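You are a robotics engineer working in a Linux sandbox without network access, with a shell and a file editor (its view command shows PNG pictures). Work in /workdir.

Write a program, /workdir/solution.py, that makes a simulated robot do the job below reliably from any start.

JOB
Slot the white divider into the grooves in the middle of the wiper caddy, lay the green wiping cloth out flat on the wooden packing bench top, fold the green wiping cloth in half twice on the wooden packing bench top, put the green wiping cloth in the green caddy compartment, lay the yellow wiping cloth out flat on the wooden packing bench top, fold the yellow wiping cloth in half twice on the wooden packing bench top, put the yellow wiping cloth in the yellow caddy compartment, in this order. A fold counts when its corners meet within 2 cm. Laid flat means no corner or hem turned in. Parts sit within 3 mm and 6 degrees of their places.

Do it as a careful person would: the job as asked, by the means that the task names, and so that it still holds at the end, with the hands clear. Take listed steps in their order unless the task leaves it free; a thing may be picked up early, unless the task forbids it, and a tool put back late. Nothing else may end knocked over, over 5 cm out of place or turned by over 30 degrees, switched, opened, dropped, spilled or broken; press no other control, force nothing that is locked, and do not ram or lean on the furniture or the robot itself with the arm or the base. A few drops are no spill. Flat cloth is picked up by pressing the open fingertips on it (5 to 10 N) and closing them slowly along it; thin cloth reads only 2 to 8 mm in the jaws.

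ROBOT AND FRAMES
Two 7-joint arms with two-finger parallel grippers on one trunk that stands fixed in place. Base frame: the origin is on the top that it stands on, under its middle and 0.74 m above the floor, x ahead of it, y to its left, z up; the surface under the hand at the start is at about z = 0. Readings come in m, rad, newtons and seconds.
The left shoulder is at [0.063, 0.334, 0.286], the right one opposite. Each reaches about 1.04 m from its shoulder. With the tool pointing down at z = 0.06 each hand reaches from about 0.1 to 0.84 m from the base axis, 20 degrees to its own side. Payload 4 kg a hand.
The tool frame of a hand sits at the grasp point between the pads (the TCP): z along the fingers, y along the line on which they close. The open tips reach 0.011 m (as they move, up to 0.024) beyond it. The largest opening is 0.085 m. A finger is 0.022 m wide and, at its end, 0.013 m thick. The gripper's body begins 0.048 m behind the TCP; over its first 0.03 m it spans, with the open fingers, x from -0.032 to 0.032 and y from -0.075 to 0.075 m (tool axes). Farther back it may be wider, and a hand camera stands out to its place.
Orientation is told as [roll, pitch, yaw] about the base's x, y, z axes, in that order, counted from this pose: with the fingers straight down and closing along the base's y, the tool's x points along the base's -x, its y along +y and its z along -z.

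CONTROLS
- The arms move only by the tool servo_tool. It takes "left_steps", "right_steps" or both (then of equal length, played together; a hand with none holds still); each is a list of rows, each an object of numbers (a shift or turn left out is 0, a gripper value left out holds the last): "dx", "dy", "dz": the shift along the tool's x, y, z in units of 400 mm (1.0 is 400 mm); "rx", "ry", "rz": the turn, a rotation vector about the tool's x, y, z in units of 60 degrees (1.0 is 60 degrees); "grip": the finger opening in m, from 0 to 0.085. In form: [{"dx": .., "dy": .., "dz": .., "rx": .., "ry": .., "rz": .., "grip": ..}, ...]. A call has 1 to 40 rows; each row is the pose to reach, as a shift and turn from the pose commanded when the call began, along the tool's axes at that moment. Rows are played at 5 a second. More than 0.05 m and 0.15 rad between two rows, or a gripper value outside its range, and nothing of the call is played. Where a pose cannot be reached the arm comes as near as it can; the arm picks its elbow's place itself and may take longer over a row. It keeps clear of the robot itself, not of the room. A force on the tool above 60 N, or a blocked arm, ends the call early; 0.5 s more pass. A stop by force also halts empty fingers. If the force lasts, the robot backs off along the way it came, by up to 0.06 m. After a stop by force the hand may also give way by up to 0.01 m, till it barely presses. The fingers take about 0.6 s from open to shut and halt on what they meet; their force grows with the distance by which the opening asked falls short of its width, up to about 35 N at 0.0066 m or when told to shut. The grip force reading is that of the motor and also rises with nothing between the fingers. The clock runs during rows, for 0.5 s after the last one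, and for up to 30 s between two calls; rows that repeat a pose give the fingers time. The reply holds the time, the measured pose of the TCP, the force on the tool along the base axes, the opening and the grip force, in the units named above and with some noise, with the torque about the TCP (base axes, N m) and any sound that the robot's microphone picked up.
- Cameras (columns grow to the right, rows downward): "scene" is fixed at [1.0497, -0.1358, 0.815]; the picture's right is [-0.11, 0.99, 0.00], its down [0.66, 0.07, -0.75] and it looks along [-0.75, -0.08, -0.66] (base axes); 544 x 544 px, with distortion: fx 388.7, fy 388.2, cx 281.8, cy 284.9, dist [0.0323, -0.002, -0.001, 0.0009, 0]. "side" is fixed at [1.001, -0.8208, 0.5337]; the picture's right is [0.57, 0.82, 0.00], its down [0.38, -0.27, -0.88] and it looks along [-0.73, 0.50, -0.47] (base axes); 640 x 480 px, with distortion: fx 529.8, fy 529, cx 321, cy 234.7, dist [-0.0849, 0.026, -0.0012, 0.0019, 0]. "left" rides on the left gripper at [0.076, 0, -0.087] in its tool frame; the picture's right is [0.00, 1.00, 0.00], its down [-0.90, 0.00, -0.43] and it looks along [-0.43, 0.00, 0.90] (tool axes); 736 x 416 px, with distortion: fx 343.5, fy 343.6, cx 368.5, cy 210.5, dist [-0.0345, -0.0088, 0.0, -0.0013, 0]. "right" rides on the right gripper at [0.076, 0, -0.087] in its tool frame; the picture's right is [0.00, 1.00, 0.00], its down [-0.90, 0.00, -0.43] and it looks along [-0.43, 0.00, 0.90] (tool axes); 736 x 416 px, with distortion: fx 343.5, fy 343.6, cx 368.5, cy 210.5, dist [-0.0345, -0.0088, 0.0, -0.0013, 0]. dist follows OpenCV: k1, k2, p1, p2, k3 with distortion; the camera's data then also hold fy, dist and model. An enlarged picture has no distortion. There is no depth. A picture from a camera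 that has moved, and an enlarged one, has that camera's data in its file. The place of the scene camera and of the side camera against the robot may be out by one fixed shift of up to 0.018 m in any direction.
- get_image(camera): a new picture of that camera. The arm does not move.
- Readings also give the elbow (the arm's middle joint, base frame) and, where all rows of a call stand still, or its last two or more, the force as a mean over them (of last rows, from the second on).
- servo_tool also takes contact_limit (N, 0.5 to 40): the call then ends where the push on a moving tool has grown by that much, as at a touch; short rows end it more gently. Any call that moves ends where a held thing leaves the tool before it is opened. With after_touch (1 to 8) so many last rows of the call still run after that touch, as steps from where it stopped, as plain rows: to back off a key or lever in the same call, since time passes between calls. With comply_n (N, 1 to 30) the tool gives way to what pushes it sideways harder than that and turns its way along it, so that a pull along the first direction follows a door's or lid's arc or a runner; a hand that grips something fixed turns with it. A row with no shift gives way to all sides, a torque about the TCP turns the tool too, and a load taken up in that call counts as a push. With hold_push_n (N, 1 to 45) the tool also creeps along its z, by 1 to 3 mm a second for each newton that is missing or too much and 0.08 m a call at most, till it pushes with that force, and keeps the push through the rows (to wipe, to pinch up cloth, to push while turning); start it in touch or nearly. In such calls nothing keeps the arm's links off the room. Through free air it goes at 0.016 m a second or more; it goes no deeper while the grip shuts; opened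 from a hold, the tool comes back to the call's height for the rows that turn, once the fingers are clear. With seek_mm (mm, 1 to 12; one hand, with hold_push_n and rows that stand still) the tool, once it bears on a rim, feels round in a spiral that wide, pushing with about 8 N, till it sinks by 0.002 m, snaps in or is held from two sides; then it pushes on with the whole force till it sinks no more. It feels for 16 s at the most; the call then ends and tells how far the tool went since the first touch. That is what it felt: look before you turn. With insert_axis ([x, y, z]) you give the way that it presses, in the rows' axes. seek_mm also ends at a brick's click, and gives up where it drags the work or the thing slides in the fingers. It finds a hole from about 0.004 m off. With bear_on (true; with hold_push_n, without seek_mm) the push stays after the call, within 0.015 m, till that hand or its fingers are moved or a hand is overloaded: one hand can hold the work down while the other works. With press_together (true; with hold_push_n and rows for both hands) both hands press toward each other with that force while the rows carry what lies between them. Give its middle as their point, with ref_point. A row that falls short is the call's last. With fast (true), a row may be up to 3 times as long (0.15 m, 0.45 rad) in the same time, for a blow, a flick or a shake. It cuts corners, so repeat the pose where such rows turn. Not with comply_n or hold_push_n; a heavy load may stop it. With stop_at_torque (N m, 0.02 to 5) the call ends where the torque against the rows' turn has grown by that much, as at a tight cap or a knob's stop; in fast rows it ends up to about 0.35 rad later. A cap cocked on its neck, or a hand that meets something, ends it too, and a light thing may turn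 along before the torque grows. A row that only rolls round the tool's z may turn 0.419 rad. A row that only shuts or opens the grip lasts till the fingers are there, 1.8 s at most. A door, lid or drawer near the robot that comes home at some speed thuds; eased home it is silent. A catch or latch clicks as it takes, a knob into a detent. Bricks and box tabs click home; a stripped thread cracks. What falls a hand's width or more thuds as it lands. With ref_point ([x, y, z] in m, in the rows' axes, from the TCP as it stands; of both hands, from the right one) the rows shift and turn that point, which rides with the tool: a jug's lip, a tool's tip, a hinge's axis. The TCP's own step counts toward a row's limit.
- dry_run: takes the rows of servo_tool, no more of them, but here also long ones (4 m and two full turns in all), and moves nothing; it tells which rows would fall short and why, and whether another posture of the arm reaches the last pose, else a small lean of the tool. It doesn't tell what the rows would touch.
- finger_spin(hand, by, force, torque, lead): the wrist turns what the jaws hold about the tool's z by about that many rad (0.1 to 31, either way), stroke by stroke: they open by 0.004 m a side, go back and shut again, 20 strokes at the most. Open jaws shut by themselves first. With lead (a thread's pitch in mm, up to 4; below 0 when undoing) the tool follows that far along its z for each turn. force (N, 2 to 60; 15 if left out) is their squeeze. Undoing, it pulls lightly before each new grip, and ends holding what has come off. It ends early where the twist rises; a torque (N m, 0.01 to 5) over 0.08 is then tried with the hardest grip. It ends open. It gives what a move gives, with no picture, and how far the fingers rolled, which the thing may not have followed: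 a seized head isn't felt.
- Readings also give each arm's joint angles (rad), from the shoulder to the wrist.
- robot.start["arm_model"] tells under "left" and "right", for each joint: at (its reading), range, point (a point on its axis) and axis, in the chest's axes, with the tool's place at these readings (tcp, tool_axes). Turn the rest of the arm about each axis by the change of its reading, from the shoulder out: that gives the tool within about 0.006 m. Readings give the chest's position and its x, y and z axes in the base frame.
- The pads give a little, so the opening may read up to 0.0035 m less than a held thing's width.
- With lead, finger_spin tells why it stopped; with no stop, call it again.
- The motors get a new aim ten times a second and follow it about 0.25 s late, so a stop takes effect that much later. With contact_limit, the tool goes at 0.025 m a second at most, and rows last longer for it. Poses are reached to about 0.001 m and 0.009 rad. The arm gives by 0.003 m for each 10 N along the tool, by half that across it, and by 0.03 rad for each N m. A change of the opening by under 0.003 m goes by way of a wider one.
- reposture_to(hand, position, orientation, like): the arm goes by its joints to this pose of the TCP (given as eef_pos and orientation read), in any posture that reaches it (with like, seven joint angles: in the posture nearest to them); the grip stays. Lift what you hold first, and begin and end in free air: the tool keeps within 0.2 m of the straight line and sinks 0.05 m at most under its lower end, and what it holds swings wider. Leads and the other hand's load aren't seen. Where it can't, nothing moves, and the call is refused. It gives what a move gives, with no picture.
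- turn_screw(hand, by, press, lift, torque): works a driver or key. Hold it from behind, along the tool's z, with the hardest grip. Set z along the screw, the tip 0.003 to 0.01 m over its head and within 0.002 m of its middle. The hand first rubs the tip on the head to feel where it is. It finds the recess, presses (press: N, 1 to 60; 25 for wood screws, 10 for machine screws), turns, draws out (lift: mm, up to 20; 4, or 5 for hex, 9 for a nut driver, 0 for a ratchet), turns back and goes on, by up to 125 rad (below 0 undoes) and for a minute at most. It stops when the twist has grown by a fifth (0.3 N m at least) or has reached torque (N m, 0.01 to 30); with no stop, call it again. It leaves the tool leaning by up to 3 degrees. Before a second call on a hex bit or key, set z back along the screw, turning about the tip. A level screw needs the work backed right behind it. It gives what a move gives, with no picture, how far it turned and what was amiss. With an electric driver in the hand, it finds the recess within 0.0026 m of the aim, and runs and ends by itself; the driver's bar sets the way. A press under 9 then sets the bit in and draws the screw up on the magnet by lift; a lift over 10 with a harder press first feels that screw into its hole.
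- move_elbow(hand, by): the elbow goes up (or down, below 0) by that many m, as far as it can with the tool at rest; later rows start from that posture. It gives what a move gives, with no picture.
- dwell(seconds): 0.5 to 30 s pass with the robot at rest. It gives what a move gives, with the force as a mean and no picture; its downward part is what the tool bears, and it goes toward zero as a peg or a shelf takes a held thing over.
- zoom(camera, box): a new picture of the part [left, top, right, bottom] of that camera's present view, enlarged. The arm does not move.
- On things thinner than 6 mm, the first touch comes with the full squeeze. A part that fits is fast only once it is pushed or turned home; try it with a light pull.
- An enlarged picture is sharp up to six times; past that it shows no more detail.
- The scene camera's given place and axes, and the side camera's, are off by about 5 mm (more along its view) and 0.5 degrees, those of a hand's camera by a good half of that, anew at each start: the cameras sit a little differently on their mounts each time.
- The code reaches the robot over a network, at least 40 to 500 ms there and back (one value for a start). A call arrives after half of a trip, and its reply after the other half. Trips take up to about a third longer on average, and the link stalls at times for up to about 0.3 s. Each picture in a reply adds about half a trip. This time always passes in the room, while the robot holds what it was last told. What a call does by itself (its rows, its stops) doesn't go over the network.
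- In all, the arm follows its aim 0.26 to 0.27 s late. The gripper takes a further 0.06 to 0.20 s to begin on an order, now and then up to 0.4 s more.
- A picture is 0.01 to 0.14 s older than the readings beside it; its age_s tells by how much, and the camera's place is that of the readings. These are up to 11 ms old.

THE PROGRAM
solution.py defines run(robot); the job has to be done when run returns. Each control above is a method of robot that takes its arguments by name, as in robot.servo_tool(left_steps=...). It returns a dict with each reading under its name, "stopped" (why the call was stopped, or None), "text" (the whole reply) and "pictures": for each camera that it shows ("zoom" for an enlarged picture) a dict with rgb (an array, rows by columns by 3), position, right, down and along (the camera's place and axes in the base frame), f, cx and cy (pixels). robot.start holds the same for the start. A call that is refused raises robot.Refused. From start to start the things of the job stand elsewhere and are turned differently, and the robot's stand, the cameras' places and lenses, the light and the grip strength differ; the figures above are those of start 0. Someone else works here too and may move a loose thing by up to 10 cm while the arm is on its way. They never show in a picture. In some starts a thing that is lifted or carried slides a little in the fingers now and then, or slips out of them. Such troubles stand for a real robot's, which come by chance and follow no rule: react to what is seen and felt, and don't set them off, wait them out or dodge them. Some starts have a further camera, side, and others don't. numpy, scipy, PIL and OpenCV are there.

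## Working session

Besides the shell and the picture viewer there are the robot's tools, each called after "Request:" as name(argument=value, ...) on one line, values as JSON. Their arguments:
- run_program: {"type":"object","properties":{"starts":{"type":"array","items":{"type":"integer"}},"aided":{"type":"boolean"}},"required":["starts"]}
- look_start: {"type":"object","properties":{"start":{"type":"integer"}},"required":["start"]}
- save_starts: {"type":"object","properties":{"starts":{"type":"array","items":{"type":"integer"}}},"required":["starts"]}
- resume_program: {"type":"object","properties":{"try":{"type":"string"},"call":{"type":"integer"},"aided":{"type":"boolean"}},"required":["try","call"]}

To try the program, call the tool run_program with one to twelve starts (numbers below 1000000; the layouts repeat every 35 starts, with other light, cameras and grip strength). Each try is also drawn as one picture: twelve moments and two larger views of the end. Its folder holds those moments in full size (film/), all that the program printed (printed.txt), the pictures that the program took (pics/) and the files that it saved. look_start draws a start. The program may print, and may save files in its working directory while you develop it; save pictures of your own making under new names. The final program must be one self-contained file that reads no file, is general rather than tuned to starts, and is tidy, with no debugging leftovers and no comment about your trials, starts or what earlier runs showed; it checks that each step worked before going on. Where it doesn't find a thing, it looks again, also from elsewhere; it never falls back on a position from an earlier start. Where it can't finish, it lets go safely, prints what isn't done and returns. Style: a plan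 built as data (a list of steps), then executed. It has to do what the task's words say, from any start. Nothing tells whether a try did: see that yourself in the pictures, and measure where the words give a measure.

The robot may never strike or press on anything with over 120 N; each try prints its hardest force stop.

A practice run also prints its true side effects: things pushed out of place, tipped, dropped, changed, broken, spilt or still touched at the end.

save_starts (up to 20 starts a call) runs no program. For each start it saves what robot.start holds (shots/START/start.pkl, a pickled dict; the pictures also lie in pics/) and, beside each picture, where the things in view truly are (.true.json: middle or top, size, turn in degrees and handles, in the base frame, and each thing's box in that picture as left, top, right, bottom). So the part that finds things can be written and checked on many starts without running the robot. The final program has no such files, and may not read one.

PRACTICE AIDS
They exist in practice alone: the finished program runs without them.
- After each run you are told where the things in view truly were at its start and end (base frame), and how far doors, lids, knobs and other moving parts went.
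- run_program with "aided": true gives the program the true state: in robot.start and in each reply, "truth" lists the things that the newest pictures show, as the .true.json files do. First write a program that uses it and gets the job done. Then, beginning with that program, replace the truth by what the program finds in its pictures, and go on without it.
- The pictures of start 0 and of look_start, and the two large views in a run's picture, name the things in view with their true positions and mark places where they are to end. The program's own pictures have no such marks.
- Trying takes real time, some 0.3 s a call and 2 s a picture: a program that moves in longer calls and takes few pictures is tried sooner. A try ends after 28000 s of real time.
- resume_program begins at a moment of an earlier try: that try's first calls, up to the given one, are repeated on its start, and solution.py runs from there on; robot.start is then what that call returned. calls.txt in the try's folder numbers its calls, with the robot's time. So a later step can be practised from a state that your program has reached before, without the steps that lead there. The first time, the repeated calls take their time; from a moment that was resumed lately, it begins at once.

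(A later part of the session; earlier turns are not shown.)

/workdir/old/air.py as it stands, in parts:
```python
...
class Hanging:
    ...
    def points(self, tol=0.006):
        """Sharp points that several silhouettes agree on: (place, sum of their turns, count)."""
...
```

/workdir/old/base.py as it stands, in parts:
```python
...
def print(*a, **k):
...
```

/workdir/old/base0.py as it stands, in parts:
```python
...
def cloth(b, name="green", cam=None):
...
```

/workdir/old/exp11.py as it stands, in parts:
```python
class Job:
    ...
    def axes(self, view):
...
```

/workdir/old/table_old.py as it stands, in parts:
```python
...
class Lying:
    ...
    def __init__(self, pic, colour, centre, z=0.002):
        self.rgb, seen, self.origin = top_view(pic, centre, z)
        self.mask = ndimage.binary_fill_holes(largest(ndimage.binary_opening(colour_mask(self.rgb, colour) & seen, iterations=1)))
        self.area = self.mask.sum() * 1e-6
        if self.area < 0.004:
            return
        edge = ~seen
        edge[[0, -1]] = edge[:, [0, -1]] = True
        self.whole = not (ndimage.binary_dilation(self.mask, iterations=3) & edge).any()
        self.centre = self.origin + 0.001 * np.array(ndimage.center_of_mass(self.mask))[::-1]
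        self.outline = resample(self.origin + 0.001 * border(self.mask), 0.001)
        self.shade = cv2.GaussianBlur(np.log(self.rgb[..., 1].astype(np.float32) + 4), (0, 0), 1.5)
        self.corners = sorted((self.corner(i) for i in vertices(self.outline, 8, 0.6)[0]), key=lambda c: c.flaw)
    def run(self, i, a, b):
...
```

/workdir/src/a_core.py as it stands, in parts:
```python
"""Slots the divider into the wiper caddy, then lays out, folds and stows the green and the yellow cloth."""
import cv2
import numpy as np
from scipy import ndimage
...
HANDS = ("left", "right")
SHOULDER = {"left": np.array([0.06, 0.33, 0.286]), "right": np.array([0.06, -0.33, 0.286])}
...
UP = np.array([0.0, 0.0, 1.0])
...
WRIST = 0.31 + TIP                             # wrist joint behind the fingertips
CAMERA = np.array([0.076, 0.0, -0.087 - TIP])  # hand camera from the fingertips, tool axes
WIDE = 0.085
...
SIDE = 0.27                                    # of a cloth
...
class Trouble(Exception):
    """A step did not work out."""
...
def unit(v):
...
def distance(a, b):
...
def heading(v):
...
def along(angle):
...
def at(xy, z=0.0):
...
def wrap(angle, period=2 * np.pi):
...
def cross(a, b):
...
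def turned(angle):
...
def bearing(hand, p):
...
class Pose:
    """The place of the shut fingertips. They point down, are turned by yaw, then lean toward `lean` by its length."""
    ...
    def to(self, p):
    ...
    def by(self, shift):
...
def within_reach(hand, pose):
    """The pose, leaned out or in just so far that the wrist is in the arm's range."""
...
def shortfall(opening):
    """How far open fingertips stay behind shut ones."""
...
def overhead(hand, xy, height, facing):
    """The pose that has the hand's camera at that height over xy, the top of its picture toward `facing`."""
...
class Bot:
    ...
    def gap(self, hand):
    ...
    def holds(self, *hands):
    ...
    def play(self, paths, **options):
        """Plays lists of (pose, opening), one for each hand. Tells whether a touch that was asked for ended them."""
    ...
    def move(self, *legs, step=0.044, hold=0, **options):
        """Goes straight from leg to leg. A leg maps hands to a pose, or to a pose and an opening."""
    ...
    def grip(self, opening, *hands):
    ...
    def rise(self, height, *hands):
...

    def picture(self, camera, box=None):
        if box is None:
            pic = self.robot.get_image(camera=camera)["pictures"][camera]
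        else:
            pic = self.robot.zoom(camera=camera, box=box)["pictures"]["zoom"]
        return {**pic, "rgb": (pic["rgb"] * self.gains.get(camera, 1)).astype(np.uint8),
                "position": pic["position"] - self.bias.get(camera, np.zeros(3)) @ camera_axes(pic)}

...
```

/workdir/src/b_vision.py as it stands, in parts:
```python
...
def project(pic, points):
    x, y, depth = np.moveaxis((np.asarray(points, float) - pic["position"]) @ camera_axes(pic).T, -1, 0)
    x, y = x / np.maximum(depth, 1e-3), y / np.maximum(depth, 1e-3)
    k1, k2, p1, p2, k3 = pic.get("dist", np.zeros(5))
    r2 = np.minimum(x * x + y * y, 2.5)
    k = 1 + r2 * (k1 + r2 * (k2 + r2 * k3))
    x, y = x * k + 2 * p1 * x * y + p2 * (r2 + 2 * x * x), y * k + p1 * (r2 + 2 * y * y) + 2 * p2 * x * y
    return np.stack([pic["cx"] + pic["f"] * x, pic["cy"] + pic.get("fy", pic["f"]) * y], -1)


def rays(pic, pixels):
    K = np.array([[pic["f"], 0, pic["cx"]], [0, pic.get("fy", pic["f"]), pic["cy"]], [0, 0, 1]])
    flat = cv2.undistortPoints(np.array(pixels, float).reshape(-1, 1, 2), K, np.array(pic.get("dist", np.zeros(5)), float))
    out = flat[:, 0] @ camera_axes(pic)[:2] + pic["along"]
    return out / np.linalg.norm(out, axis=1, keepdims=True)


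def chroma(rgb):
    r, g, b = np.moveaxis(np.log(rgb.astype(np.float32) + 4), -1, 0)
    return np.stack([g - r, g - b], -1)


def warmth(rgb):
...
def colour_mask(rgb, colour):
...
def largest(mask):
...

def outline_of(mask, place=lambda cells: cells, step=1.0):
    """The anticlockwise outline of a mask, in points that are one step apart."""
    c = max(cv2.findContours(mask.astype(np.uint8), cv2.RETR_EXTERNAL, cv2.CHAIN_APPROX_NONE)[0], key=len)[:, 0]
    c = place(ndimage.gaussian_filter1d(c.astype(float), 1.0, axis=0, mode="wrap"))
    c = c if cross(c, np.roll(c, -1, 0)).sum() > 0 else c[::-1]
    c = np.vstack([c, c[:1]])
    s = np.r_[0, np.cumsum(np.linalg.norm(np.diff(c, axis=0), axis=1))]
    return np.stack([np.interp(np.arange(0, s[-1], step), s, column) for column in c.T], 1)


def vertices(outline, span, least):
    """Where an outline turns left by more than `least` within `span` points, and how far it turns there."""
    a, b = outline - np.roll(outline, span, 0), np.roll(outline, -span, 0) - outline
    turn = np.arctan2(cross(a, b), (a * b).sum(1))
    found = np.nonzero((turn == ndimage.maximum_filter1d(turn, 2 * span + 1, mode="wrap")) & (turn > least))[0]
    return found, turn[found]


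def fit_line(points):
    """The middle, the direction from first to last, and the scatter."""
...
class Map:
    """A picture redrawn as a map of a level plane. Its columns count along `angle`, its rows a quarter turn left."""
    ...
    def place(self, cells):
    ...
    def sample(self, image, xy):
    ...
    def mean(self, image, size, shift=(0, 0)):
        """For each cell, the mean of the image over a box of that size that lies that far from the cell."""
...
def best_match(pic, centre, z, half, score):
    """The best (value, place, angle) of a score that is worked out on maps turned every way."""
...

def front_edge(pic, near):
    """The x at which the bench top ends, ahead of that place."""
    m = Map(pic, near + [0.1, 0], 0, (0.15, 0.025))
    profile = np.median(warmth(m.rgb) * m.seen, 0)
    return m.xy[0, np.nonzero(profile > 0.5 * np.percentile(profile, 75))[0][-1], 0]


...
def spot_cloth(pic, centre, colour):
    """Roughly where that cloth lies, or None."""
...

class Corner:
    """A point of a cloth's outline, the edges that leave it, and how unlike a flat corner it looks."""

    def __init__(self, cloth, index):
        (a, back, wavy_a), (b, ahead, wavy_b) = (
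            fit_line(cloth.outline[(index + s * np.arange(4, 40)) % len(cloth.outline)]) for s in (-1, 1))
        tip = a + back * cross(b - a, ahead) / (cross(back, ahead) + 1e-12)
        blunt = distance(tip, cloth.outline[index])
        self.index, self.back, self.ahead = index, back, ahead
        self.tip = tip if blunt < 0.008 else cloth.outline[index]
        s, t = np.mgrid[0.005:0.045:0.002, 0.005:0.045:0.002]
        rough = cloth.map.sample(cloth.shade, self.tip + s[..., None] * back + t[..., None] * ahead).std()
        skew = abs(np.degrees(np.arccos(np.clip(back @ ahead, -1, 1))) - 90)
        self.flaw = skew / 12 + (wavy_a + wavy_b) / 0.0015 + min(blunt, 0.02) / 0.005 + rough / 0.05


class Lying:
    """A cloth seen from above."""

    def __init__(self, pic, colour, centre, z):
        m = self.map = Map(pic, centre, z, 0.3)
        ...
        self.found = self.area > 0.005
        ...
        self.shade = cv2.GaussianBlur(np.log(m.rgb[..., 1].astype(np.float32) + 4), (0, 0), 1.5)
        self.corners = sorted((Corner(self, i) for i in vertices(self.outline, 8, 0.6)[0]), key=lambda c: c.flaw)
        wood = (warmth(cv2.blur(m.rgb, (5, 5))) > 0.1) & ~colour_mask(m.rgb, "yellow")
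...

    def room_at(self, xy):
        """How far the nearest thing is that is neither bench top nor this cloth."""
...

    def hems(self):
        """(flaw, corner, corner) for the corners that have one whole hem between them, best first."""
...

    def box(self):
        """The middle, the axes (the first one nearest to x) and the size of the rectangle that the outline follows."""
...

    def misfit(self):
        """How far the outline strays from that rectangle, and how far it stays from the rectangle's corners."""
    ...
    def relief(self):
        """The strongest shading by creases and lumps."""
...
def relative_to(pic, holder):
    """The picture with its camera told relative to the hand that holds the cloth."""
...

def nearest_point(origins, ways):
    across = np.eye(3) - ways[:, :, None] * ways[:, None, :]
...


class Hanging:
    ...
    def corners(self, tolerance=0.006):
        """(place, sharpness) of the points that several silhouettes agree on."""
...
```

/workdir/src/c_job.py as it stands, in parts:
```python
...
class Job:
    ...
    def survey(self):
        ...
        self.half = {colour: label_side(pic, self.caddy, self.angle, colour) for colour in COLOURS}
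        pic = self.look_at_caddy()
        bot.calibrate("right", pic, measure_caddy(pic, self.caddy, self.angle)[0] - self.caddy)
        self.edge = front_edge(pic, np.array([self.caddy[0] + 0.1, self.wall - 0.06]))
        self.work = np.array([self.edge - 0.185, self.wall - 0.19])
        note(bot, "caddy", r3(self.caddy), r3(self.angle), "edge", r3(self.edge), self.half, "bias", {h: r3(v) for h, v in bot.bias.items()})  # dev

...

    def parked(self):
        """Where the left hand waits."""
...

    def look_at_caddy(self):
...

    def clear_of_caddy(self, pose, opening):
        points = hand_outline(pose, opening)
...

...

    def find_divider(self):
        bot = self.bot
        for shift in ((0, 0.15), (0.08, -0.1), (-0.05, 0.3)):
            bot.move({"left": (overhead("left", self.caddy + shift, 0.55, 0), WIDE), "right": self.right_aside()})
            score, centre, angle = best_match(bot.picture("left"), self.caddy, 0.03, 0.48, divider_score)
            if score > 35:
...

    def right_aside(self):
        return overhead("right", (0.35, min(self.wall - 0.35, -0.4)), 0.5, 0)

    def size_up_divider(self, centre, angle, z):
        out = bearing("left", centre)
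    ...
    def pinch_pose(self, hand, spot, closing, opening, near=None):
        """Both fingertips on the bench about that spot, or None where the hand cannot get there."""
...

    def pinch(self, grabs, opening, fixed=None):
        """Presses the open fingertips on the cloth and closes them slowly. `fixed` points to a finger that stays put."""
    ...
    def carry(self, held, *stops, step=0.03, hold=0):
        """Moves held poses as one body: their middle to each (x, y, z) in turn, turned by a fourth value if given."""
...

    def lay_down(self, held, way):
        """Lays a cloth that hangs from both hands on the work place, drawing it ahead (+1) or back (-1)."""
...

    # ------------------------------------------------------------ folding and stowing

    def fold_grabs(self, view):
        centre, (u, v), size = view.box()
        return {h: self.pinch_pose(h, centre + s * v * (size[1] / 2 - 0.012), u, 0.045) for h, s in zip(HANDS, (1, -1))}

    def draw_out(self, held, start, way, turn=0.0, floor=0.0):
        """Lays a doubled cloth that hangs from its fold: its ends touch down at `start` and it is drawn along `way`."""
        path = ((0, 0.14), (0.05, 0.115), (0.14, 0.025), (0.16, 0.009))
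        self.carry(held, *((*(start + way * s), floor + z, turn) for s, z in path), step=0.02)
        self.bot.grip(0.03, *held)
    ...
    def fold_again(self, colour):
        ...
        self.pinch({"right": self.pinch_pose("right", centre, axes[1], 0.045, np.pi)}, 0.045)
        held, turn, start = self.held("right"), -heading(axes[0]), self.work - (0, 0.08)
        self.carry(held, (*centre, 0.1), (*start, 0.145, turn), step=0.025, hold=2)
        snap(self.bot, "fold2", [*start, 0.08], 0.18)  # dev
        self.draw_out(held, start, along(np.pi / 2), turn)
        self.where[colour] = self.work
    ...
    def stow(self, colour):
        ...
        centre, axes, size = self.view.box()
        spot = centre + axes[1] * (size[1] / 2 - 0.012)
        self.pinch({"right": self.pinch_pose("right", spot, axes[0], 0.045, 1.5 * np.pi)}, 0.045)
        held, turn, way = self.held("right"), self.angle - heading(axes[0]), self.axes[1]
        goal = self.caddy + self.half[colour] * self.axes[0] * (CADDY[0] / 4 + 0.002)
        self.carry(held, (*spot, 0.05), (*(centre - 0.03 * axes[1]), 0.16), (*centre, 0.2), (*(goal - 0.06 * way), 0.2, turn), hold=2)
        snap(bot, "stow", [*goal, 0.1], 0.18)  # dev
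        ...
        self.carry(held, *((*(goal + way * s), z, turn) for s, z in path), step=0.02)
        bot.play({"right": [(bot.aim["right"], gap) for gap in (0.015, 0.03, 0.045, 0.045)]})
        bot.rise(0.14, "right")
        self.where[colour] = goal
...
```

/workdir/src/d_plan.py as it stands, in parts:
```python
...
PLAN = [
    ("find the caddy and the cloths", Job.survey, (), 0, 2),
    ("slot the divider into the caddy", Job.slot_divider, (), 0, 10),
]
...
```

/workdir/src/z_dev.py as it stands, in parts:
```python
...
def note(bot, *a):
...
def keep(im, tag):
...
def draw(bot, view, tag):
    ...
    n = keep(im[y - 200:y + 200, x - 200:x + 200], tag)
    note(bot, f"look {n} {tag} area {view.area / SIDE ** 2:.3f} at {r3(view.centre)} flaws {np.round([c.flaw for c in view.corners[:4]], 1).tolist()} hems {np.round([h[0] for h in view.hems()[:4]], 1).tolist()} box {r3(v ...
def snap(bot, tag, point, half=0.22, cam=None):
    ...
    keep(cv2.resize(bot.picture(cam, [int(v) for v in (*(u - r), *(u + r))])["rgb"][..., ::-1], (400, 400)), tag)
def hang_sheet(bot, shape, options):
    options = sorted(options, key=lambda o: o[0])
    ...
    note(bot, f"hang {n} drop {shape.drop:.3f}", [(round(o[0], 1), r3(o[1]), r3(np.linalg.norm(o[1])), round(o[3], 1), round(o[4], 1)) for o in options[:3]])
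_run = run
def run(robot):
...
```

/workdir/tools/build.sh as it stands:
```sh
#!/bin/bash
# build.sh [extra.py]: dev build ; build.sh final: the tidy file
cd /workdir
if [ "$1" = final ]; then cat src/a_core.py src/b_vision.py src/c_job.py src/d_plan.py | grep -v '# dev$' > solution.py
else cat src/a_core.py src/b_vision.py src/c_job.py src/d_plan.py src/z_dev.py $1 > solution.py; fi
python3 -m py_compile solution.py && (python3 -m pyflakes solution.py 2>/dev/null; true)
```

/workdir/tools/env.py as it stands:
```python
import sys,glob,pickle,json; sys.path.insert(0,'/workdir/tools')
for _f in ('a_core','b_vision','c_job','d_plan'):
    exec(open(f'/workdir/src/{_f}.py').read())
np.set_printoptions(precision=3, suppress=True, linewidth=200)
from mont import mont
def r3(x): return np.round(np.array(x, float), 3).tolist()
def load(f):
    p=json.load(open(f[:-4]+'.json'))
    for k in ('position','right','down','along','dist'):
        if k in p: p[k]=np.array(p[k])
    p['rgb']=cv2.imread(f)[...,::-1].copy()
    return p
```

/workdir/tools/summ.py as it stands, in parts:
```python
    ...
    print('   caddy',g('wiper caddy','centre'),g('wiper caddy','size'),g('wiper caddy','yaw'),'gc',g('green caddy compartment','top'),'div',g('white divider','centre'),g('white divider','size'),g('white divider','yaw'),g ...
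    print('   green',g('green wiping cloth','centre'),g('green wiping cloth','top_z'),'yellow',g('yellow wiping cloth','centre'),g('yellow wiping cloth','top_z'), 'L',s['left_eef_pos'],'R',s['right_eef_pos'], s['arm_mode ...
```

View /workdir/view/a.png

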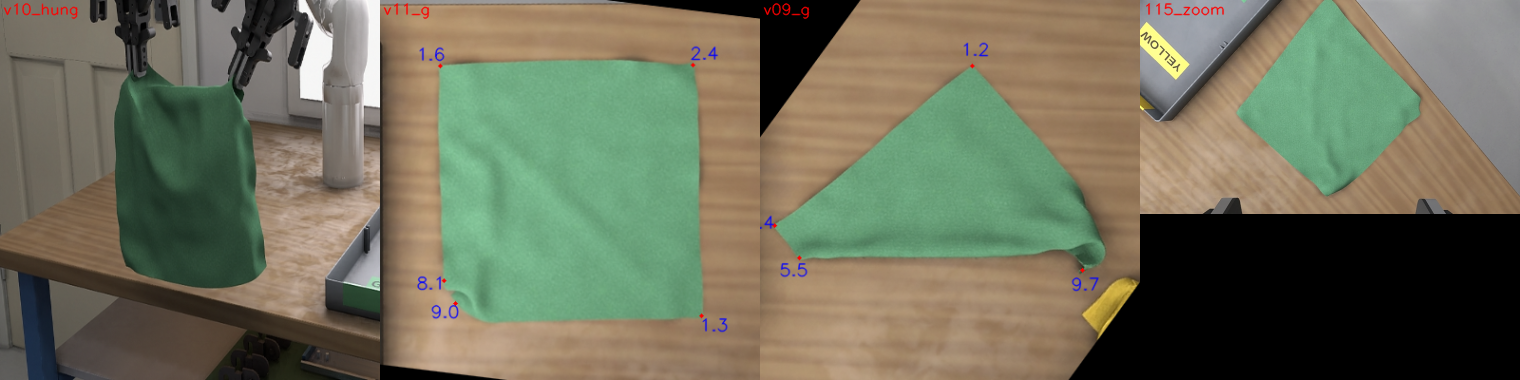

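```bash
cd /workdir; python3 - <<'E'
import pickle,numpy as np,re
s=pickle.load(open('shots/0/start.pkl','rb'))
for h in ('left','right'):
    m=s['arm_model'][h]
    print(h, np.round(m['at'],2).tolist(), np.round(m['axis'],2).tolist(), np.round(m['point'],3).tolist())

v=open('src/b_vision.py').read()
a=v.index('class Corner:'); b=v.index('class Lying:')
v=v[:a]+'''class Site:
    """A place on a cloth's outline, the two ways that lead from it over the cloth, and how unfit it is for a pinch."""

    def __init__(self, cloth, index, tip, back, ahead, flaw):
        self.index, self.tip, self.back, self.ahead = index, tip, back, ahead
        s, t = np.mgrid[0.005:0.045:0.002, 0.005:0.045:0.002]
        self.flaw = flaw + cloth.map.sample(cloth.shade, tip + s[..., None] * back + t[..., None] * ahead).std() / 0.05

    def ways(self, sense):
        """The way along the outline in that sense, and the way square to it into the cloth."""
        u = self.ahead if sense > 0 else self.back
        return u, sense * np.array([-u[1], u[0]])


'''+v[b:]
v=v.replace('''sorted((Corner(self, i) for i in''','''sorted((self.corner(i) for i in''')
a=v.index('    def hems(self):'); b=v.index('    def box(self):')
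v=v[:a]+'''    def line(self, index, sense, first, last):
        return fit_line(self.outline[(index + sense * np.arange(first, last)) % len(self.outline)])

    def corner(self, index):
        (a, back, wavy_a), (b, ahead, wavy_b) = self.line(index, -1, 4, 40), self.line(index, 1, 4, 40)
        tip = a + back * cross(b - a, ahead) / (cross(back, ahead) + 1e-12)
        blunt = distance(tip, self.outline[index])
        skew = abs(np.degrees(np.arccos(np.clip(back @ ahead, -1, 1))) - 90)
        flaw = skew / 12 + (wavy_a + wavy_b) / 0.0015 + min(blunt, 0.02) / 0.005
        return Site(self, index, tip if blunt < 0.008 else self.outline[index], back, ahead, flaw)

    def edges(self, sense):
        """Sites all along the outline, from which a straight piece of it runs on in that sense."""
        for index in range(0, len(self.outline), 8):
            _, u, wavy = self.line(index, sense, 0, 50)
            yield Site(self, index, self.outline[index], *(sense * np.array([-u[1], u[0]]), u)[::sense], 1 + wavy / 0.00075)

    def hems(self):
        """(flaw, end, end) for straight pieces of hem that start at a corner. An end is its place and its two ways."""
        found = []
        for sense in (1, -1):
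            for b in self.corners + list(self.edges(-sense)):
                for a in self.corners[:4]:
                    span, arc = distance(a.tip, b.tip), sense * (b.index - a.index) % len(self.outline) * self.map.step
                    if 0.55 * SIDE < span < 1.06 * SIDE and arc < 1.08 * span:
                        ends, u = [(a.tip, *a.ways(sense)), (b.tip, *b.ways(-sense))], unit(b.tip - a.tip)
                        skew = np.arccos(np.clip([ends[0][1] @ u, -ends[1][1] @ u], -1, 1)).sum()
                        found.append((0.7 * (a.flaw + b.flaw) + skew / 0.5 + abs(span - SIDE) / 0.025, *ends))
        return sorted(found, key=lambda f: f[0])

'''+v[b:]
a=v.index('def nearest_point(')
v=v[:a]+'''def lowest_tip(views, colour):
    """The place just above the lowest tip of a hanging cloth, and the heading of its face, from its silhouettes."""
    body = np.mgrid[-0.12:0.12:0.004, -0.12:0.12:0.004, -0.42:-0.2:0.004].reshape(3, -1).T
    for view in views:
        outside = ndimage.distance_transform_edt(~largest(colour_mask(view["rgb"], colour)))
        body = body[ndimage.map_coordinates(outside, project(view, body).T[::-1], order=1, mode="nearest") < 3]
    if len(body) < 30:
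        raise Trouble("no tip hangs down from the cloth")
    tip = body[body[:, 2] < body[:, 2].min() + 0.007]
    tip = tip[np.linalg.norm(tip - np.median(tip, 0), axis=1).argmin()]
    band = body[(np.abs(body[:, 2] - tip[2] - 0.018) < 0.009) & (np.linalg.norm(body - tip, axis=1) < 0.05)]
    if len(band) < 5:
        raise Trouble("no tip hangs down from the cloth")
    return (2 * band.mean(0) + tip + 0.018 * UP) / 3, heading(fit_line(band[:, :2])[1])


'''
v=v.replace('''def rays(pic, pixels):''','''def rays(pic, pixels):''')
a=v.index('def rays('); b=v.index('def chroma(')
v=v[:a]+v[b:]
v=v.replace('''def outline_of(mask, place=lambda cells: cells, step=1.0):''','''def outline_of(mask, place, step):''')
v=v.replace('''"""Where an outline turns left by more than `least` within `span` points, and how far it turns there."""''','''"""Where an outline turns left by more than `least` within `span` points."""''')
v=v.replace('''    found = np.nonzero((turn == ndimage.maximum_filter1d(turn, 2 * span + 1, mode="wrap")) & (turn > least))[0]
    return found, turn[found]''','''    return np.nonzero((turn == ndimage.maximum_filter1d(turn, 2 * span + 1, mode="wrap")) & (turn > least))[0]''')
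v=v.replace('vertices(self.outline, 8, 0.6)[0])','vertices(self.outline, 8, 0.6))')
v=v.replace('''def front_edge(''','''def bench_share(pic, centre):
    """How much of a cloth's room about that place shows bare bench."""
    m = Map(pic, centre, 0, SIDE / 2 + 0.02, 0.004)
    return float(((warmth(m.rgb) > 0.1) & m.seen).mean())


def front_edge(''')
open('src/b_vision.py','w').write(v)

c=open('src/a_core.py').read()
c=c.replace('''    def picture(self, camera, box=None):''','''    def settle(self, hand):
        """Brings an elbow that has wandered sideways back over its arm."""
        q, pose = np.array(self.last[hand + "_joint angles"]), self.pose(hand)
        if abs(q[2]) < 0.5:
            return
        wrist = pose.p - WRIST * pose.R[:, 2] - SHOULDER[hand]
        span = np.linalg.norm(wrist)
        lift = np.arccos(wrist[2] / span) - np.arccos(np.clip((UPPER_ARM ** 2 + span ** 2 - FOREARM ** 2) / (2 * UPPER_ARM * span), -1, 1))
        swing = heading(wrist) * (1 if hand == "right" else -1)
        like = [swing, lift, 0, q[3], 0, np.pi - lift - q[3], q[6] + q[4] * np.cos(q[5])]
        try:
            self.last = self.robot.reposture_to(hand=hand, position=self.last[hand + "_eef_pos"],
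                                                orientation=self.last[hand + "_orientation"], like=list(map(float, like)))
            self.aim[hand] = self.pose(hand)
        except self.robot.Refused:
            self.last = self.robot.move_elbow(hand=hand, by=0.2)
        note(self, "settle", hand, np.round(q, 1).tolist(), np.round(like, 1).tolist(), np.round(self.last[hand + "_joint angles"], 1).tolist())  # dev

    def picture(self, camera, box=None):''')
c=c.replace('''CAMERA = np.array''','''UPPER_ARM, FOREARM = 0.421, 0.314
CAMERA = np.array''')
open('src/a_core.py','w').write(c)

j=open('src/c_job.py').read()
j=j.replace('''        self.work = np.array([self.edge - 0.185, self.wall - 0.19])
        note(bot, "caddy", r3(self.caddy), r3(self.angle), "edge", r3(self.edge), self.half,''','''        places = {side: np.array([self.edge - 0.18, self.caddy[1] + side * (self.caddy[1] - self.wall + 0.182)]) for side in (1, -1)}
        self.side = 1 if abs(places[1][1]) < abs(places[-1][1]) and bench_share(pics["left"], places[1]) > 0.8 else -1
        self.work = places[self.side]
        note(bot, "caddy", r3(self.caddy), r3(self.angle), "edge", r3(self.edge), r3(self.work), r3(bench_share(pics["left"], places[1])),''')
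a=j.index('    def parked(self):'); b=j.index('    def clear_of_caddy')
j=j[:a]+'''    def parked(self, hand):
        """Where a hand waits while the other one works."""
        y = max(self.caddy[1] + 0.35, 0.36) if hand == "left" else -0.38
        return Pose((0.5, y, 0.3), np.pi)

    def look_down(self, hand, spot, height, facing, box=None):
        """A picture from that hand's camera, with the other hand out of the way."""
        self.bot.move({h: (overhead(h, spot, height, facing) if h == hand else self.parked(h), WIDE) for h in HANDS}, hold=1)
        pic = self.bot.picture(hand, box)
        for h in HANDS:
            self.bot.settle(h)
        return pic

    def look_over(self, spot, height, box=None):
        if spot[1] > 0.12:
            return self.look_down("left", spot, height, np.pi / 2 if spot[1] < 0.3 else 0, box)
        return self.look_down("right", spot, height, 0, box)

    def search(self, colour):
        for y in (-0.5, -0.1, 0.25):
            spot = np.array([0.33, self.caddy[1] + y])
            found = spot_cloth(self.look_over(spot, 0.6), spot, colour)
            if found is not None:
                return found
        raise Trouble(f"the {colour} cloth was not found")

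    def look(self, colour, z=0.002):
        """A view from above with the whole cloth in it."""
        for height in (0.5, 0.55, 0.6, 0.6, 0.6):
            spot = self.search(colour) if self.where[colour] is None else self.where[colour]
            view = Lying(self.look_over(spot, height, [118, 0, 618, 283]), colour, spot, z)
            self.where[colour] = view.centre if view.found else None
            if view.found and view.whole:
                self.view = view
                draw(self.bot, view, colour[0])  # dev
                return view
        raise Trouble(f"the {colour} cloth could not be seen whole")

'''+j[b:]
j=j.replace('pic = self.look_at_caddy()','pic = self.look_down("right", self.caddy, 0.4, self.angle + np.pi / 2)')
j=j.replace('''            bot.move({"left": (overhead("left", self.caddy + shift, 0.55, 0), WIDE), "right": self.right_aside()})
            score, centre, angle = best_match(bot.picture("left"), self.caddy, 0.03, 0.48, divider_score)''','''            pic = self.look_down("left", self.caddy + shift, 0.55, 0)
            score, centre, angle = best_match(pic, self.caddy, 0.03, 0.48, divider_score)''')
j=j.replace('''    def find_divider(self):
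        bot = self.bot
''','''    def find_divider(self):
''')
a=j.index('    def right_aside'); b=j.index('    def size_up_divider')
j=j[:a]+j[b:]
a=j.index('    def lay_down('); b=j.index('    # ------------------------------------------------------------ folding and stowing')
j=j[:a]+'''    def lay_down(self, held, y, way, length=SIDE):
        """Lays down a cloth that hangs from both hands, drawing it ahead (+1) or back over the bench's edge (-1)."""
        if way < 0:
            end = self.edge - 0.05 - length
            path = [(self.edge + 0.035, 0.28), (self.edge + 0.035, 0.21), (self.edge - 0.07, 0.12), (end + 0.1, 0.04), (end + 0.02, 0.02), (end + 0.02, 0.008)]
        else:
            end = self.edge - 0.055
            path = [(end - 0.31, 0.28), (end - 0.31, 0.26), (end - 0.23, 0.22), (end - 0.13, 0.125), (end - 0.025, 0.025), (end, 0.008)]
        self.carry(held, (path[0][0], y, path[0][1]), step=0.04, hold=2)
        snap(self.bot, "hung", [path[0][0], y, 0.15], cam="scene")  # dev
        self.carry(held, *((x, y, z) for x, z in path[1:]), step=0.027)

    def let_go(self):
        """Puts down whatever cloth the hands hold and takes them up."""
        bot = self.bot
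        holding = [h for h in HANDS if bot.holds(h)]
        if holding and self.work is not None:
            with suppress(Trouble):
                bot.rise(0.25, *holding)
                self.carry(self.held(*holding), (*(self.work + (0.08, 0)), 0.25), (*(self.work - (0.06, 0)), 0.03))
        for hand in HANDS:
            with suppress(Trouble):
                if hand in bot.shut:
                    bot.grip(0.05, hand)
                bot.rise(0.15, hand)
                bot.settle(hand)

    # ------------------------------------------------------------ laying a cloth out flat

    def lay_flat(self, colour):
        missed = []
        for _ in range(ROUNDS):
            view = self.look(colour)
            note(self.bot, "FLAT" if self.is_flat(view) else "notflat")  # dev
            if self.is_flat(view) and None not in self.fold_grabs(view).values() and not GO_ON:
                self.flat_size = view.box()[2]
                return
            try:
                hem = self.choose_hem(view, missed)
                if hem:
                    self.lay_again(*hem, missed)
                    self.where[colour] = self.work
                else:
                    self.pick_up(view, missed)
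                    self.open_out(colour)
                missed.clear()
            except Trouble as trouble:
                note(self.bot, "TROUBLE", trouble)  # dev
                self.let_go()
        raise Trouble(f"the {colour} cloth would not lie flat")

    @staticmethod
    def is_flat(view):
        size, (stray, blunt) = view.box()[2], view.misfit()
        return (len(view.corners) >= 4 and view.corners[3].flaw < 3.2 and np.abs(size - SIDE).max() < 0.02
                and np.ptp(size) < 0.012 and stray < 0.012 and blunt < 0.014 and view.relief() < 0.3)

    def choose_hem(self, view, missed):
        """The best hem that both hands can take: their grabs, the turn that sets it along y, and the way to draw it."""
        options = []
        for flaw, *ends in view.hems()[:60]:
            for left, right in (ends, ends[::-1]):
                line = left[0] - right[0]
                turn, way = wrap(np.pi / 2 - heading(line)), np.sign(cross(line, left[2]))
                cost = flaw + 0.5 * abs(turn) + 0.3 * way + 2 * sum(distance(e[0], spot) < 0.05 for spot in missed for e in ends)
                if abs(turn) < 1.9 and cost < 9.5 and min(view.room_at(e[0]) for e in ends) > 0.012:
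                    options.append((cost, dict(zip(HANDS, (left, right))), turn, way))
        for cost, ends, turn, way in sorted(options, key=lambda option: option[0]):
            grabs = {h: self.pinch_pose(h, tip + INSET[0] * u + INSET[1] * v, v, INSET[2], bearing(h, tip) + np.pi - turn / 2)
                     for h, (tip, u, v) in ends.items()}
            if None not in grabs.values():
                note(self.bot, "RELAY cost", r3(cost), "span", r3(distance(*(e[0] for e in ends.values()))), "turn", r3(turn), "way", way, INSET)  # dev
                return grabs, turn, way
        return None

    def lay_again(self, grabs, turn, way, missed):
        """Lifts the cloth by one hem and lays it down anew."""
        bot = self.bot
        missed += [grab.p[:2] for grab in grabs.values()]
        self.pinch(grabs, INSET[2])
        line = at(bot.aim["left"].p - bot.aim["right"].p)
        held = {h: bot.aim[h].by(-s * 0.001 * unit(line)) for h, s in zip(HANDS, (1, -1))}
        start = (held["left"].p + held["right"].p)[:2] / 2
        self.carry(held, (*start, 0.05), *((*(start + (self.work - start) * s / 3), 0.2 + 0.08 * min(s, 1), turn * s / 3) for s in range(4)), step=0.04)
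        self.lay_down(self.held(*HANDS), self.work[1], way)
        self.open_ahead(along(0) * way, *HANDS)

    def open_ahead(self, way, *hands):
        """Lets go at the bench: the leading fingers stroke the cloth's edge down as they open."""
        bot = self.bot
        bot.play({h: [(bot.aim[h].by(at(way * gap / 2, -0.004 - shortfall(gap))), gap) for gap in (0.01, 0.02, 0.03, 0.04, 0.05, 0.05)] for h in hands})
        bot.rise(0.12, *hands)

    def pick_up(self, view, missed):
        """Pinches the cloth with the right hand: on a smooth edge, and some way from a corner, so that it hangs askew."""
        places = []
        for site in view.edges(1):
            u, v = site.ways(1)
            spot = site.tip + 0.025 * u + 0.015 * v
            to_corner = min([distance(spot, c.tip) for c in view.corners if c.flaw < 3.5], default=1)
            places.append((site.flaw + 2 * (to_corner < 0.06) + 1.5 * (to_corner > 0.11), spot, u))
        places += [(30, view.centre, along(angle)) for angle in np.arange(4) * np.pi / 4]
        for flaw, spot, u in sorted(places, key=lambda place: place[0] + 40 * (view.room_at(place[1]) < 0.035)
                                    + 4 * sum(distance(place[1], other) < 0.04 for other in missed)):
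            grab = self.pinch_pose("right", spot, u, 0.05)
            if grab is not None:
                note(self.bot, "PICK flaw", r3(flaw), "spot", r3(spot), "u", r3(u))  # dev
                missed.append(spot)
                return self.pinch({"right": grab}, 0.05)
        raise Trouble("the cloth is out of reach")

    def open_out(self, colour):
        """Hangs the cloth from the right hand, takes its lowest tip with the left, pulls it open and lays it down."""
        bot = self.bot
        hook = np.array([self.work[0] + 0.02, min(self.wall - 0.14, -0.2), 0.52])
        front, way = bearing("right", hook) + np.pi, np.radians(-100)
        eye = Pose(at(hook[:2] - 0.2 * along(way), 0.22), way + np.pi, along(way) * np.radians(88))
        bot.move({"right": within_reach("right", bot.aim["right"].by(0.3 * UP))},
                 {"right": Pose(hook, front - 1.05), "left": Pose(eye.p + (0, 0.06, 0.05), eye.yaw, along(way) * 0.6)})
        self.where[colour] = hook[:2]
        for sense in (1, -1):
            views = []
            for yaw in front + sense * np.array([-1.05, 0, 1.05]):
                bot.move({"right": Pose(hook, yaw), "left": (eye, WIDE)}, hold=4)
                if not bot.holds("right"):
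                    raise Trouble("the cloth slipped out of the fingers")
                views.append(relative_to(bot.picture("left"), bot.pose("right")))
            tip, face = lowest_tip(views, colour)
            hang_sheet(bot, views, tip)  # dev
            yaw = front + 0.3 + wrap(way - face - front - 0.3, np.pi)
            grab = Pose(hook + turned(yaw) @ tip + 0.018 * at(along(way)), eye.yaw, along(way) * np.radians(85))
            bot.move({"right": Pose(hook, yaw), "left": (grab.by(-0.08 * grab.R[:, 2]), 0.065)}, hold=3)
            bot.move({"left": grab}, step=0.025)
            keep(bot.picture("left")["rgb"][:, 160:576, ::-1], "grab")  # dev
            bot.play({"left": [(grab, gap) for gap in (0.045, 0.03, 0.015, 0, 0)]})
            note(bot, "GRAB", r3(tip), bot.gap("left"))  # dev
            if bot.holds("left"):
                self.where[colour] = self.pull_open(distance(grab.p, hook))
                return
            bot.move({"left": (grab, 0.065)}, {"left": grab.by(-0.08 * grab.R[:, 2])})
        bot.move({"left": self.parked("left")})
        raise Trouble("the tip of the hanging cloth could not be taken")

    def pull_open(self, span):
        """Draws the cloth taut between the hands and lays it to the right of the caddy. Tells where."""
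        bot, x, y = self.bot, self.work[0] + 0.03, self.wall - 0.06
        bot.move({"left": within_reach("left", Pose((x, y - 0.03, 0.29), np.pi / 2)), "right": bot.aim["right"].to((x, y - span, 0.29))}, step=0.035)
        bot.move({"left": bot.aim["left"].by((0, 0.04, 0)), "right": bot.aim["right"].by((0, -0.04, 0))}, contact_limit=2.5)
        span = distance(bot.aim["left"].p, bot.aim["right"].p)
        note(bot, "taut", r3(span), bool(bot.last["stopped"]), bot.gap("left"), bot.gap("right"))  # dev
        self.lay_down({h: bot.aim[h].by((0, -s * 0.005, 0)) for h, s in zip(HANDS, (1, -1))}, y - span / 2, -1, 0.24)
        bot.grip(0.035, *HANDS)
        bot.move(*({h: within_reach(h, bot.aim[h].by((-0.02, 0, z))) for h in HANDS} for z in (0.02, 0.14)))
        return np.array([x - 0.03, y - span / 2])

'''+j[b:]
# mirrored second fold and stow
j=j.replace('''-heading(axes[0]), self.work - (0, 0.08)''','''-heading(axes[0]), self.work + (0, self.side * 0.08)''')
j=j.replace('''self.draw_out(held, start, along(np.pi / 2), turn)''','''self.draw_out(held, start, np.array([0, -self.side]), turn)''')
j=j.replace('''        spot = centre + axes[1] * (size[1] / 2 - 0.012)
        self.pinch({"right": self.pinch_pose("right", spot, axes[0], 0.045, 1.5 * np.pi)}, 0.045)
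        held, turn, way = self.held("right"), self.angle - heading(axes[0]), self.axes[1]''','''        hand, ahead = "right" if self.side > 0 else "left", -self.side * axes[1]
        spot = centre + ahead * (size[1] / 2 - 0.012)
        self.pinch({hand: self.pinch_pose(hand, spot, axes[0], 0.045)}, 0.045)
        held, turn, way = self.held(hand), self.angle - heading(axes[0]), -self.side * self.axes[1]''')
j=j.replace('(*(centre - 0.03 * axes[1]), 0.16)','(*(centre - 0.03 * ahead), 0.16)')
j=j.replace('''        bot.play({"right": [(bot.aim["right"], gap) for gap in (0.015, 0.03, 0.045, 0.045)]})
        bot.rise(0.14, "right")''','''        bot.play({hand: [(bot.aim[hand], gap) for gap in (0.015, 0.03, 0.045, 0.045)]})
        bot.rise(0.14, hand)''')
j=j.replace('''    def draw_out(self, held, start, way, turn=0.0, floor=0.0):''','''    def draw_out(self, held, start, way, turn):''').replace('floor + z','z')
open('src/c_job.py','w').write(j)
c=open('src/a_core.py').read()
c=c.replace('import cv2\n','from contextlib import suppress\n\nimport cv2\n',1)
open('src/a_core.py','w').write(c)
d=open('src/z_dev.py').read()
a=d.index('def hang_sheet'); b=d.index('_run = run')
d=d[:a]+'''def hang_sheet(bot, views, tip):
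    tiles = []
    for v in views:
        im = np.ascontiguousarray(v["rgb"][..., ::-1])
        cv2.circle(im, tuple(int(x) for x in project(v, tip)), 5, (0, 0, 255), 2)
        tiles.append(im[:400, 298:438])
    keep(np.hstack(tiles), "hang")
GO_ON = False
INSET = [0.013, 0.028, 0.042]
'''+d[b:]
d=d.replace('np.round([h[0] for h in view.hems()[:4]], 1).tolist()','np.round([h[0] for h in view.hems()[:1]], 1).tolist()')
open('src/z_dev.py','w').write(d)
E
cat > /tmp/x1.py <<'E'
PLAN[:] = [PLAN[0]] + PLAN[2:6]
for k in (1,2,3,4): PLAN[k] = PLAN[k][:4] + (0,)
ROUNDS = 6
E
tools/build.sh /tmp/x1.py
cat > /tmp/a.py <<'E'
exec(open('tools/env.py').read())
import time
for f in sorted(glob.glob('runs/023_start[38]/pics/*zoom*.png'))[:14]:
    p=load(f)
    if p['position'][2]>0.6 or p['position'][0]>0.9: continue
    t=time.time(); v=Lying(p,'green',p['position'][:2],0.002); h=v.hems(); print(f[-30:],round(time.time()-t,2),[(round(x[0],1),r3(distance(x[1][0],x[2][0]))) for x in h[:3]], r3(min(s.flaw for s in v.edges(1))))
E
python3 /tmp/a.py
```

```text
left [0.62, 0.76, -0.07, 0.79, 0.05, 1.59, 2.47] [[0.0, 0.0, -1.0], [0.58, 0.81, 0.0], [0.56, -0.4, 0.72], [0.62, 0.78, -0.05], [0.79, -0.62, 0.02], [0.62, 0.79, 0.0], [0.0, -0.0, -1.0]] [[0.06, 0.33, -0.128], [0.063, 0.334, 0.0], [0.185, 0.255, 0.152], [0.3, 0.165, 0.304], [0.459, 0.031, 0.309], [0.542, -0.034, 0.311], [0.542, -0.035, 0.143]]
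right [-0.33, 0.15, 0.36, 1.57, -0.05, 1.43, -2.45] [[0.0, 0.0, 1.0], [0.33, 0.95, 0.0], [-0.14, 0.05, -0.99], [0.63, 0.77, -0.05], [-0.76, 0.63, 0.14], [0.64, 0.77, 0.0], [-0.0, 0.0, 1.0]] [[0.06, -0.33, -0.128], [0.058, -0.335, 0.0], [0.085, -0.351, 0.208], [0.118, -0.356, 0.416], [0.281, -0.483, 0.387], [0.362, -0.55, 0.373], [0.363, -0.549, 0.206]]
s/023_start3/pics/018_zoom.png 0.49 [(np.float64(11.5), 0.164), (np.float64(11.6), 0.159), (np.float64(12.6), 0.153)] 3.597
s/023_start3/pics/029_zoom.png 0.42 [(np.float64(11.7), 0.162), (np.float64(11.7), 0.168), (np.float64(12.4), 0.156)] 3.454
s/023_start3/pics/072_zoom.png 0.47 [(np.float64(4.3), 0.253), (np.float64(4.3), 0.253), (np.float64(4.8), 0.245)] 1.392
s/023_start3/pics/113_zoom.png 0.49 [(np.float64(3.0), 0.24), (np.float64(3.0), 0.248), (np.float64(3.1), 0.232)] 1.271
s/023_start3/pics/119_zoom.png 0.48 [(np.float64(3.0), 0.236), (np.float64(3.0), 0.244), (np.float64(3.2), 0.228)] 1.251
s/023_start8/pics/017_zoom.png 0.44 [(np.float64(6.7), 0.205), (np.float64(6.7), 0.211), (np.float64(6.8), 0.211)] 1.533
s/023_start8/pics/090_zoom.png 0.5 [(np.float64(2.9), 0.268), (np.float64(2.9), 0.268), (np.float64(3.2), 0.267)] 1.359
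s/023_start8/pics/092_zoom.png 0.47 [(np.float64(2.8), 0.268), (np.float64(2.8), 0.268), (np.float64(3.3), 0.262)] 1.39
s/023_start8/pics/107_zoom.png 0.52 [(np.float64(3.9), 0.242), (np.float64(4.0), 0.235), (np.float64(4.1), 0.244)] 1.312
s/023_start8/pics/109_zoom.png 0.52 [(np.float64(3.3), 0.254), (np.float64(3.5), 0.261), (np.float64(3.6), 0.246)] 1.358
```

```bash
cd /workdir; python3 - <<'E'
j=open('src/c_job.py').read()
j=j.replace('''    def pinch(self, grabs, opening, fixed=None):''','''    def pinch_pair(self, spots, closings, opening, turn=0.0):
        """Pinch poses for both hands, turned alike, that leave the wrists room to carry the cloth to the work place."""
        def strain(yaw):
            return max(abs(yaw + t - np.pi - bearing(h, p)) for h in HANDS for p, t in ((spots[h], 0), (self.work, turn)))

        yaw = min(heading(spots["left"] - spots["right"]) + np.pi * np.arange(-1, 4), key=strain)
        return {h: self.pinch_pose(h, spots[h], closings[h], opening, yaw) for h in HANDS}

    def pinch(self, grabs, opening, fixed=None):''')
j=j.replace('''            grabs = {h: self.pinch_pose(h, tip + INSET[0] * u + INSET[1] * v, v, INSET[2], bearing(h, tip) + np.pi - turn / 2)
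                     for h, (tip, u, v) in ends.items()}
''','''            grabs = self.pinch_pair({h: tip + INSET[0] * u + INSET[1] * v for h, (tip, u, v) in ends.items()},
                                    {h: end[2] for h, end in ends.items()}, INSET[2], turn)
''')
j=j.replace('''        return {h: self.pinch_pose(h, centre + s * v * (size[1] / 2 - 0.012), u, 0.045) for h, s in zip(HANDS, (1, -1))}''','''        spots = {h: centre + s * v * (size[1] / 2 - 0.012) for h, s in zip(HANDS, (1, -1))}
        return self.pinch_pair(spots, {h: u for h in HANDS}, 0.045)''')
open('src/c_job.py','w').write(j)
E
tools/build.sh /tmp/x1.py
```

```text
(no output)
```

Request:
run_program(starts=[1,2,3,8])

```text
start 1: the program ran to its end; ended at 73 s after 31 calls; force stops 0; side effects: none; picture: runs/024_start1/film.png
truly, at the start (base frame, m): white divider middle [0.487, 0.121, 0.018], turned 96.0 degrees; green wiping cloth middle [0.454, -0.647, 0.015]; wooden packing bench top top [0.17, -0.225, 0.0], turned -90.0 degrees; green caddy compartment top [0.44, -0.085, 0.004], turned 90.0 degrees; yellow wiping cloth middle [0.125, -0.607, 0.021]; yellow caddy compartment top [0.25, -0.085, 0.004], turned 90.0 degrees; wiper caddy middle [0.345, -0.085, 0.02], turned 90.0 degrees
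truly, at the end (base frame, m): white divider middle [0.487, 0.121, 0.018], turned 96.0 degrees; green wiping cloth middle [0.465, 0.028, 0.044]; wooden packing bench top top [0.17, -0.225, 0.0], turned -90.0 degrees; green caddy compartment top [0.44, -0.085, 0.004], turned 90.0 degrees; yellow wiping cloth middle [0.125, -0.607, 0.021]; yellow caddy compartment top [0.25, -0.085, 0.004], turned 90.0 degrees; wiper caddy middle [0.345, -0.085, 0.02], turned 90.0 degrees
Could not lay the green cloth out flat: stopped in row 5 (right hand): the arm was blocked; the commanded pose is now the measured one.
Not done: lay the green cloth out flat
Not done: fold the green cloth in half
Not done: fold the green cloth in half again
Not done: put the green cloth in its compartment

start 2: the program ran to its end; ended at 123 s after 51 calls; force stops 0; side effects: wc caddy tipped; wc caddy is still touched; wc green is still touched; picture: runs/024_start2/film.png
truly, at the start (base frame, m): white divider middle [0.364, 0.065, 0.018], turned 8.0 degrees; green wiping cloth middle [0.444, -0.721, 0.02]; wooden packing bench top top [0.17, -0.225, 0.0], turned -90.0 degrees; green caddy compartment top [0.44, -0.085, 0.004], turned 90.0 degrees; yellow wiping cloth middle [0.168, -0.684, 0.021]; yellow caddy compartment top [0.25, -0.085, 0.004], turned 90.0 degrees; wiper caddy middle [0.345, -0.085, 0.02], turned 90.0 degrees
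truly, at the end (base frame, m): white divider middle [0.364, 0.065, 0.018], turned 8.0 degrees; green wiping cloth middle [0.467, -0.008, 0.277]; wooden packing bench top top [0.17, -0.225, 0.0], turned -90.0 degrees; green caddy compartment top [0.457, -0.129, 0.179], turned 129.0 degrees; yellow wiping cloth middle [0.168, -0.684, 0.021]; yellow caddy compartment top [0.342, -0.222, 0.06], turned 129.0 degrees; wiper caddy middle [0.392, -0.182, 0.132], turned 129.0 degrees; white crossbar middle [0.402, -0.007, -0.199], turned 86.0 degrees; white crossbar middle [0.402, -0.059, -0.199], turned 93.0 degrees; white crossbar middle [0.402, 0.045, -0.199], turned 90.0 degrees; white crossbar middle [0.402, -0.111, -0.199], turned 90.0 degrees
Could not lay the green cloth out flat: stopped in row 5 (right hand): the arm was blocked (hand on the other arm); the commanded pose is now the measured one.
Not done: lay the green cloth out flat
Not done: fold the green cloth in half
Not done: fold the green cloth in half again
Not done: put the green cloth in its compartment

start 3: the program ran to its end; ended at 140 s after 61 calls; force stops 0; side effects: none; picture: runs/024_start3/film.png
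truly, at the start (base frame, m): white divider middle [0.333, 0.166, 0.018], turned -176.0 degrees; green wiping cloth middle [0.449, -0.617, 0.018]; wooden packing bench top top [0.17, -0.225, 0.0], turned -90.0 degrees; green caddy compartment top [0.44, -0.085, 0.004], turned 90.0 degrees; yellow wiping cloth middle [0.128, -0.624, 0.021]; yellow caddy compartment top [0.25, -0.085, 0.004], turned 90.0 degrees; wiper caddy middle [0.345, -0.085, 0.02], turned 90.0 degrees
truly, at the end (base frame, m): white divider middle [0.333, 0.166, 0.018], turned -176.0 degrees; green wiping cloth middle [0.461, 0.126, 0.026]; wooden packing bench top top [0.17, -0.225, 0.0], turned -90.0 degrees; green caddy compartment top [0.44, -0.085, 0.004], turned 90.0 degrees; yellow wiping cloth middle [0.128, -0.624, 0.021]; yellow caddy compartment top [0.25, -0.085, 0.004], turned 90.0 degrees; wiper caddy middle [0.345, -0.085, 0.02], turned 90.0 degrees; white crossbar middle [0.402, -0.007, -0.199], turned 86.0 degrees; white crossbar middle [0.402, 0.045, -0.199], turned 90.0 degrees; white crossbar middle [0.402, -0.059, -0.199], turned 93.0 degrees; white crossbar middle [0.402, -0.111, -0.199], turned 90.0 degrees; white crossbar middle [0.402, -0.163, -0.199], turned 86.0 degrees; guide trough middle [0.298, -0.085, -0.2], turned 90.0 degrees; white crossbar middle [0.402, -0.215, -0.199], turned 93.0 degrees; chain kit board middle [0.31, -0.085, -0.215], turned 90.0 degrees; loose chain link middle [0.403, 0.23, -0.193], turned 87.0 degrees
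Could not lay the green cloth out flat: an arm fell short of its pose.
Not done: lay the green cloth out flat
Not done: fold the green cloth in half
Not done: fold the green cloth in half again
Not done: put the green cloth in its compartment

start 8: the program ran to its end; ended at 230 s after 89 calls; force stops 0; side effects: none; picture: runs/024_start8/film.png
truly, at the start (base frame, m): white divider middle [0.415, 0.525, 0.018], turned 48.0 degrees; green wiping cloth middle [0.404, -0.317, 0.016]; wooden packing bench top top [0.17, 0.175, 0.0], turned -90.0 degrees; green caddy compartment top [0.44, 0.315, 0.004], turned 90.0 degrees; yellow wiping cloth middle [0.132, -0.185, 0.021]; yellow caddy compartment top [0.25, 0.315, 0.004], turned 90.0 degrees; wiper caddy middle [0.345, 0.315, 0.02], turned 90.0 degrees
truly, at the end (base frame, m): white divider middle [0.415, 0.525, 0.018], turned 48.0 degrees; green wiping cloth middle [0.441, 0.019, 0.017]; wooden packing bench top top [0.17, 0.175, 0.0], turned -90.0 degrees; green caddy compartment top [0.44, 0.315, 0.004], turned 90.0 degrees; yellow wiping cloth middle [0.132, -0.185, 0.021]; yellow caddy compartment top [0.25, 0.315, 0.004], turned 90.0 degrees; wiper caddy middle [0.345, 0.315, 0.02], turned 90.0 degrees; loose chain link middle [0.403, 0.0, -0.193], turned 94.0 degrees; white crossbar middle [0.402, 0.185, -0.199], turned 93.0 degrees; white crossbar middle [0.402, 0.237, -0.199], turned 86.0 degrees
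Could not lay the green cloth out flat: the green cloth would not lie flat.
Not done: lay the green cloth out flat
Not done: fold the green cloth in half
Not done: fold the green cloth in half again
Not done: put the green cloth in its compartment
```

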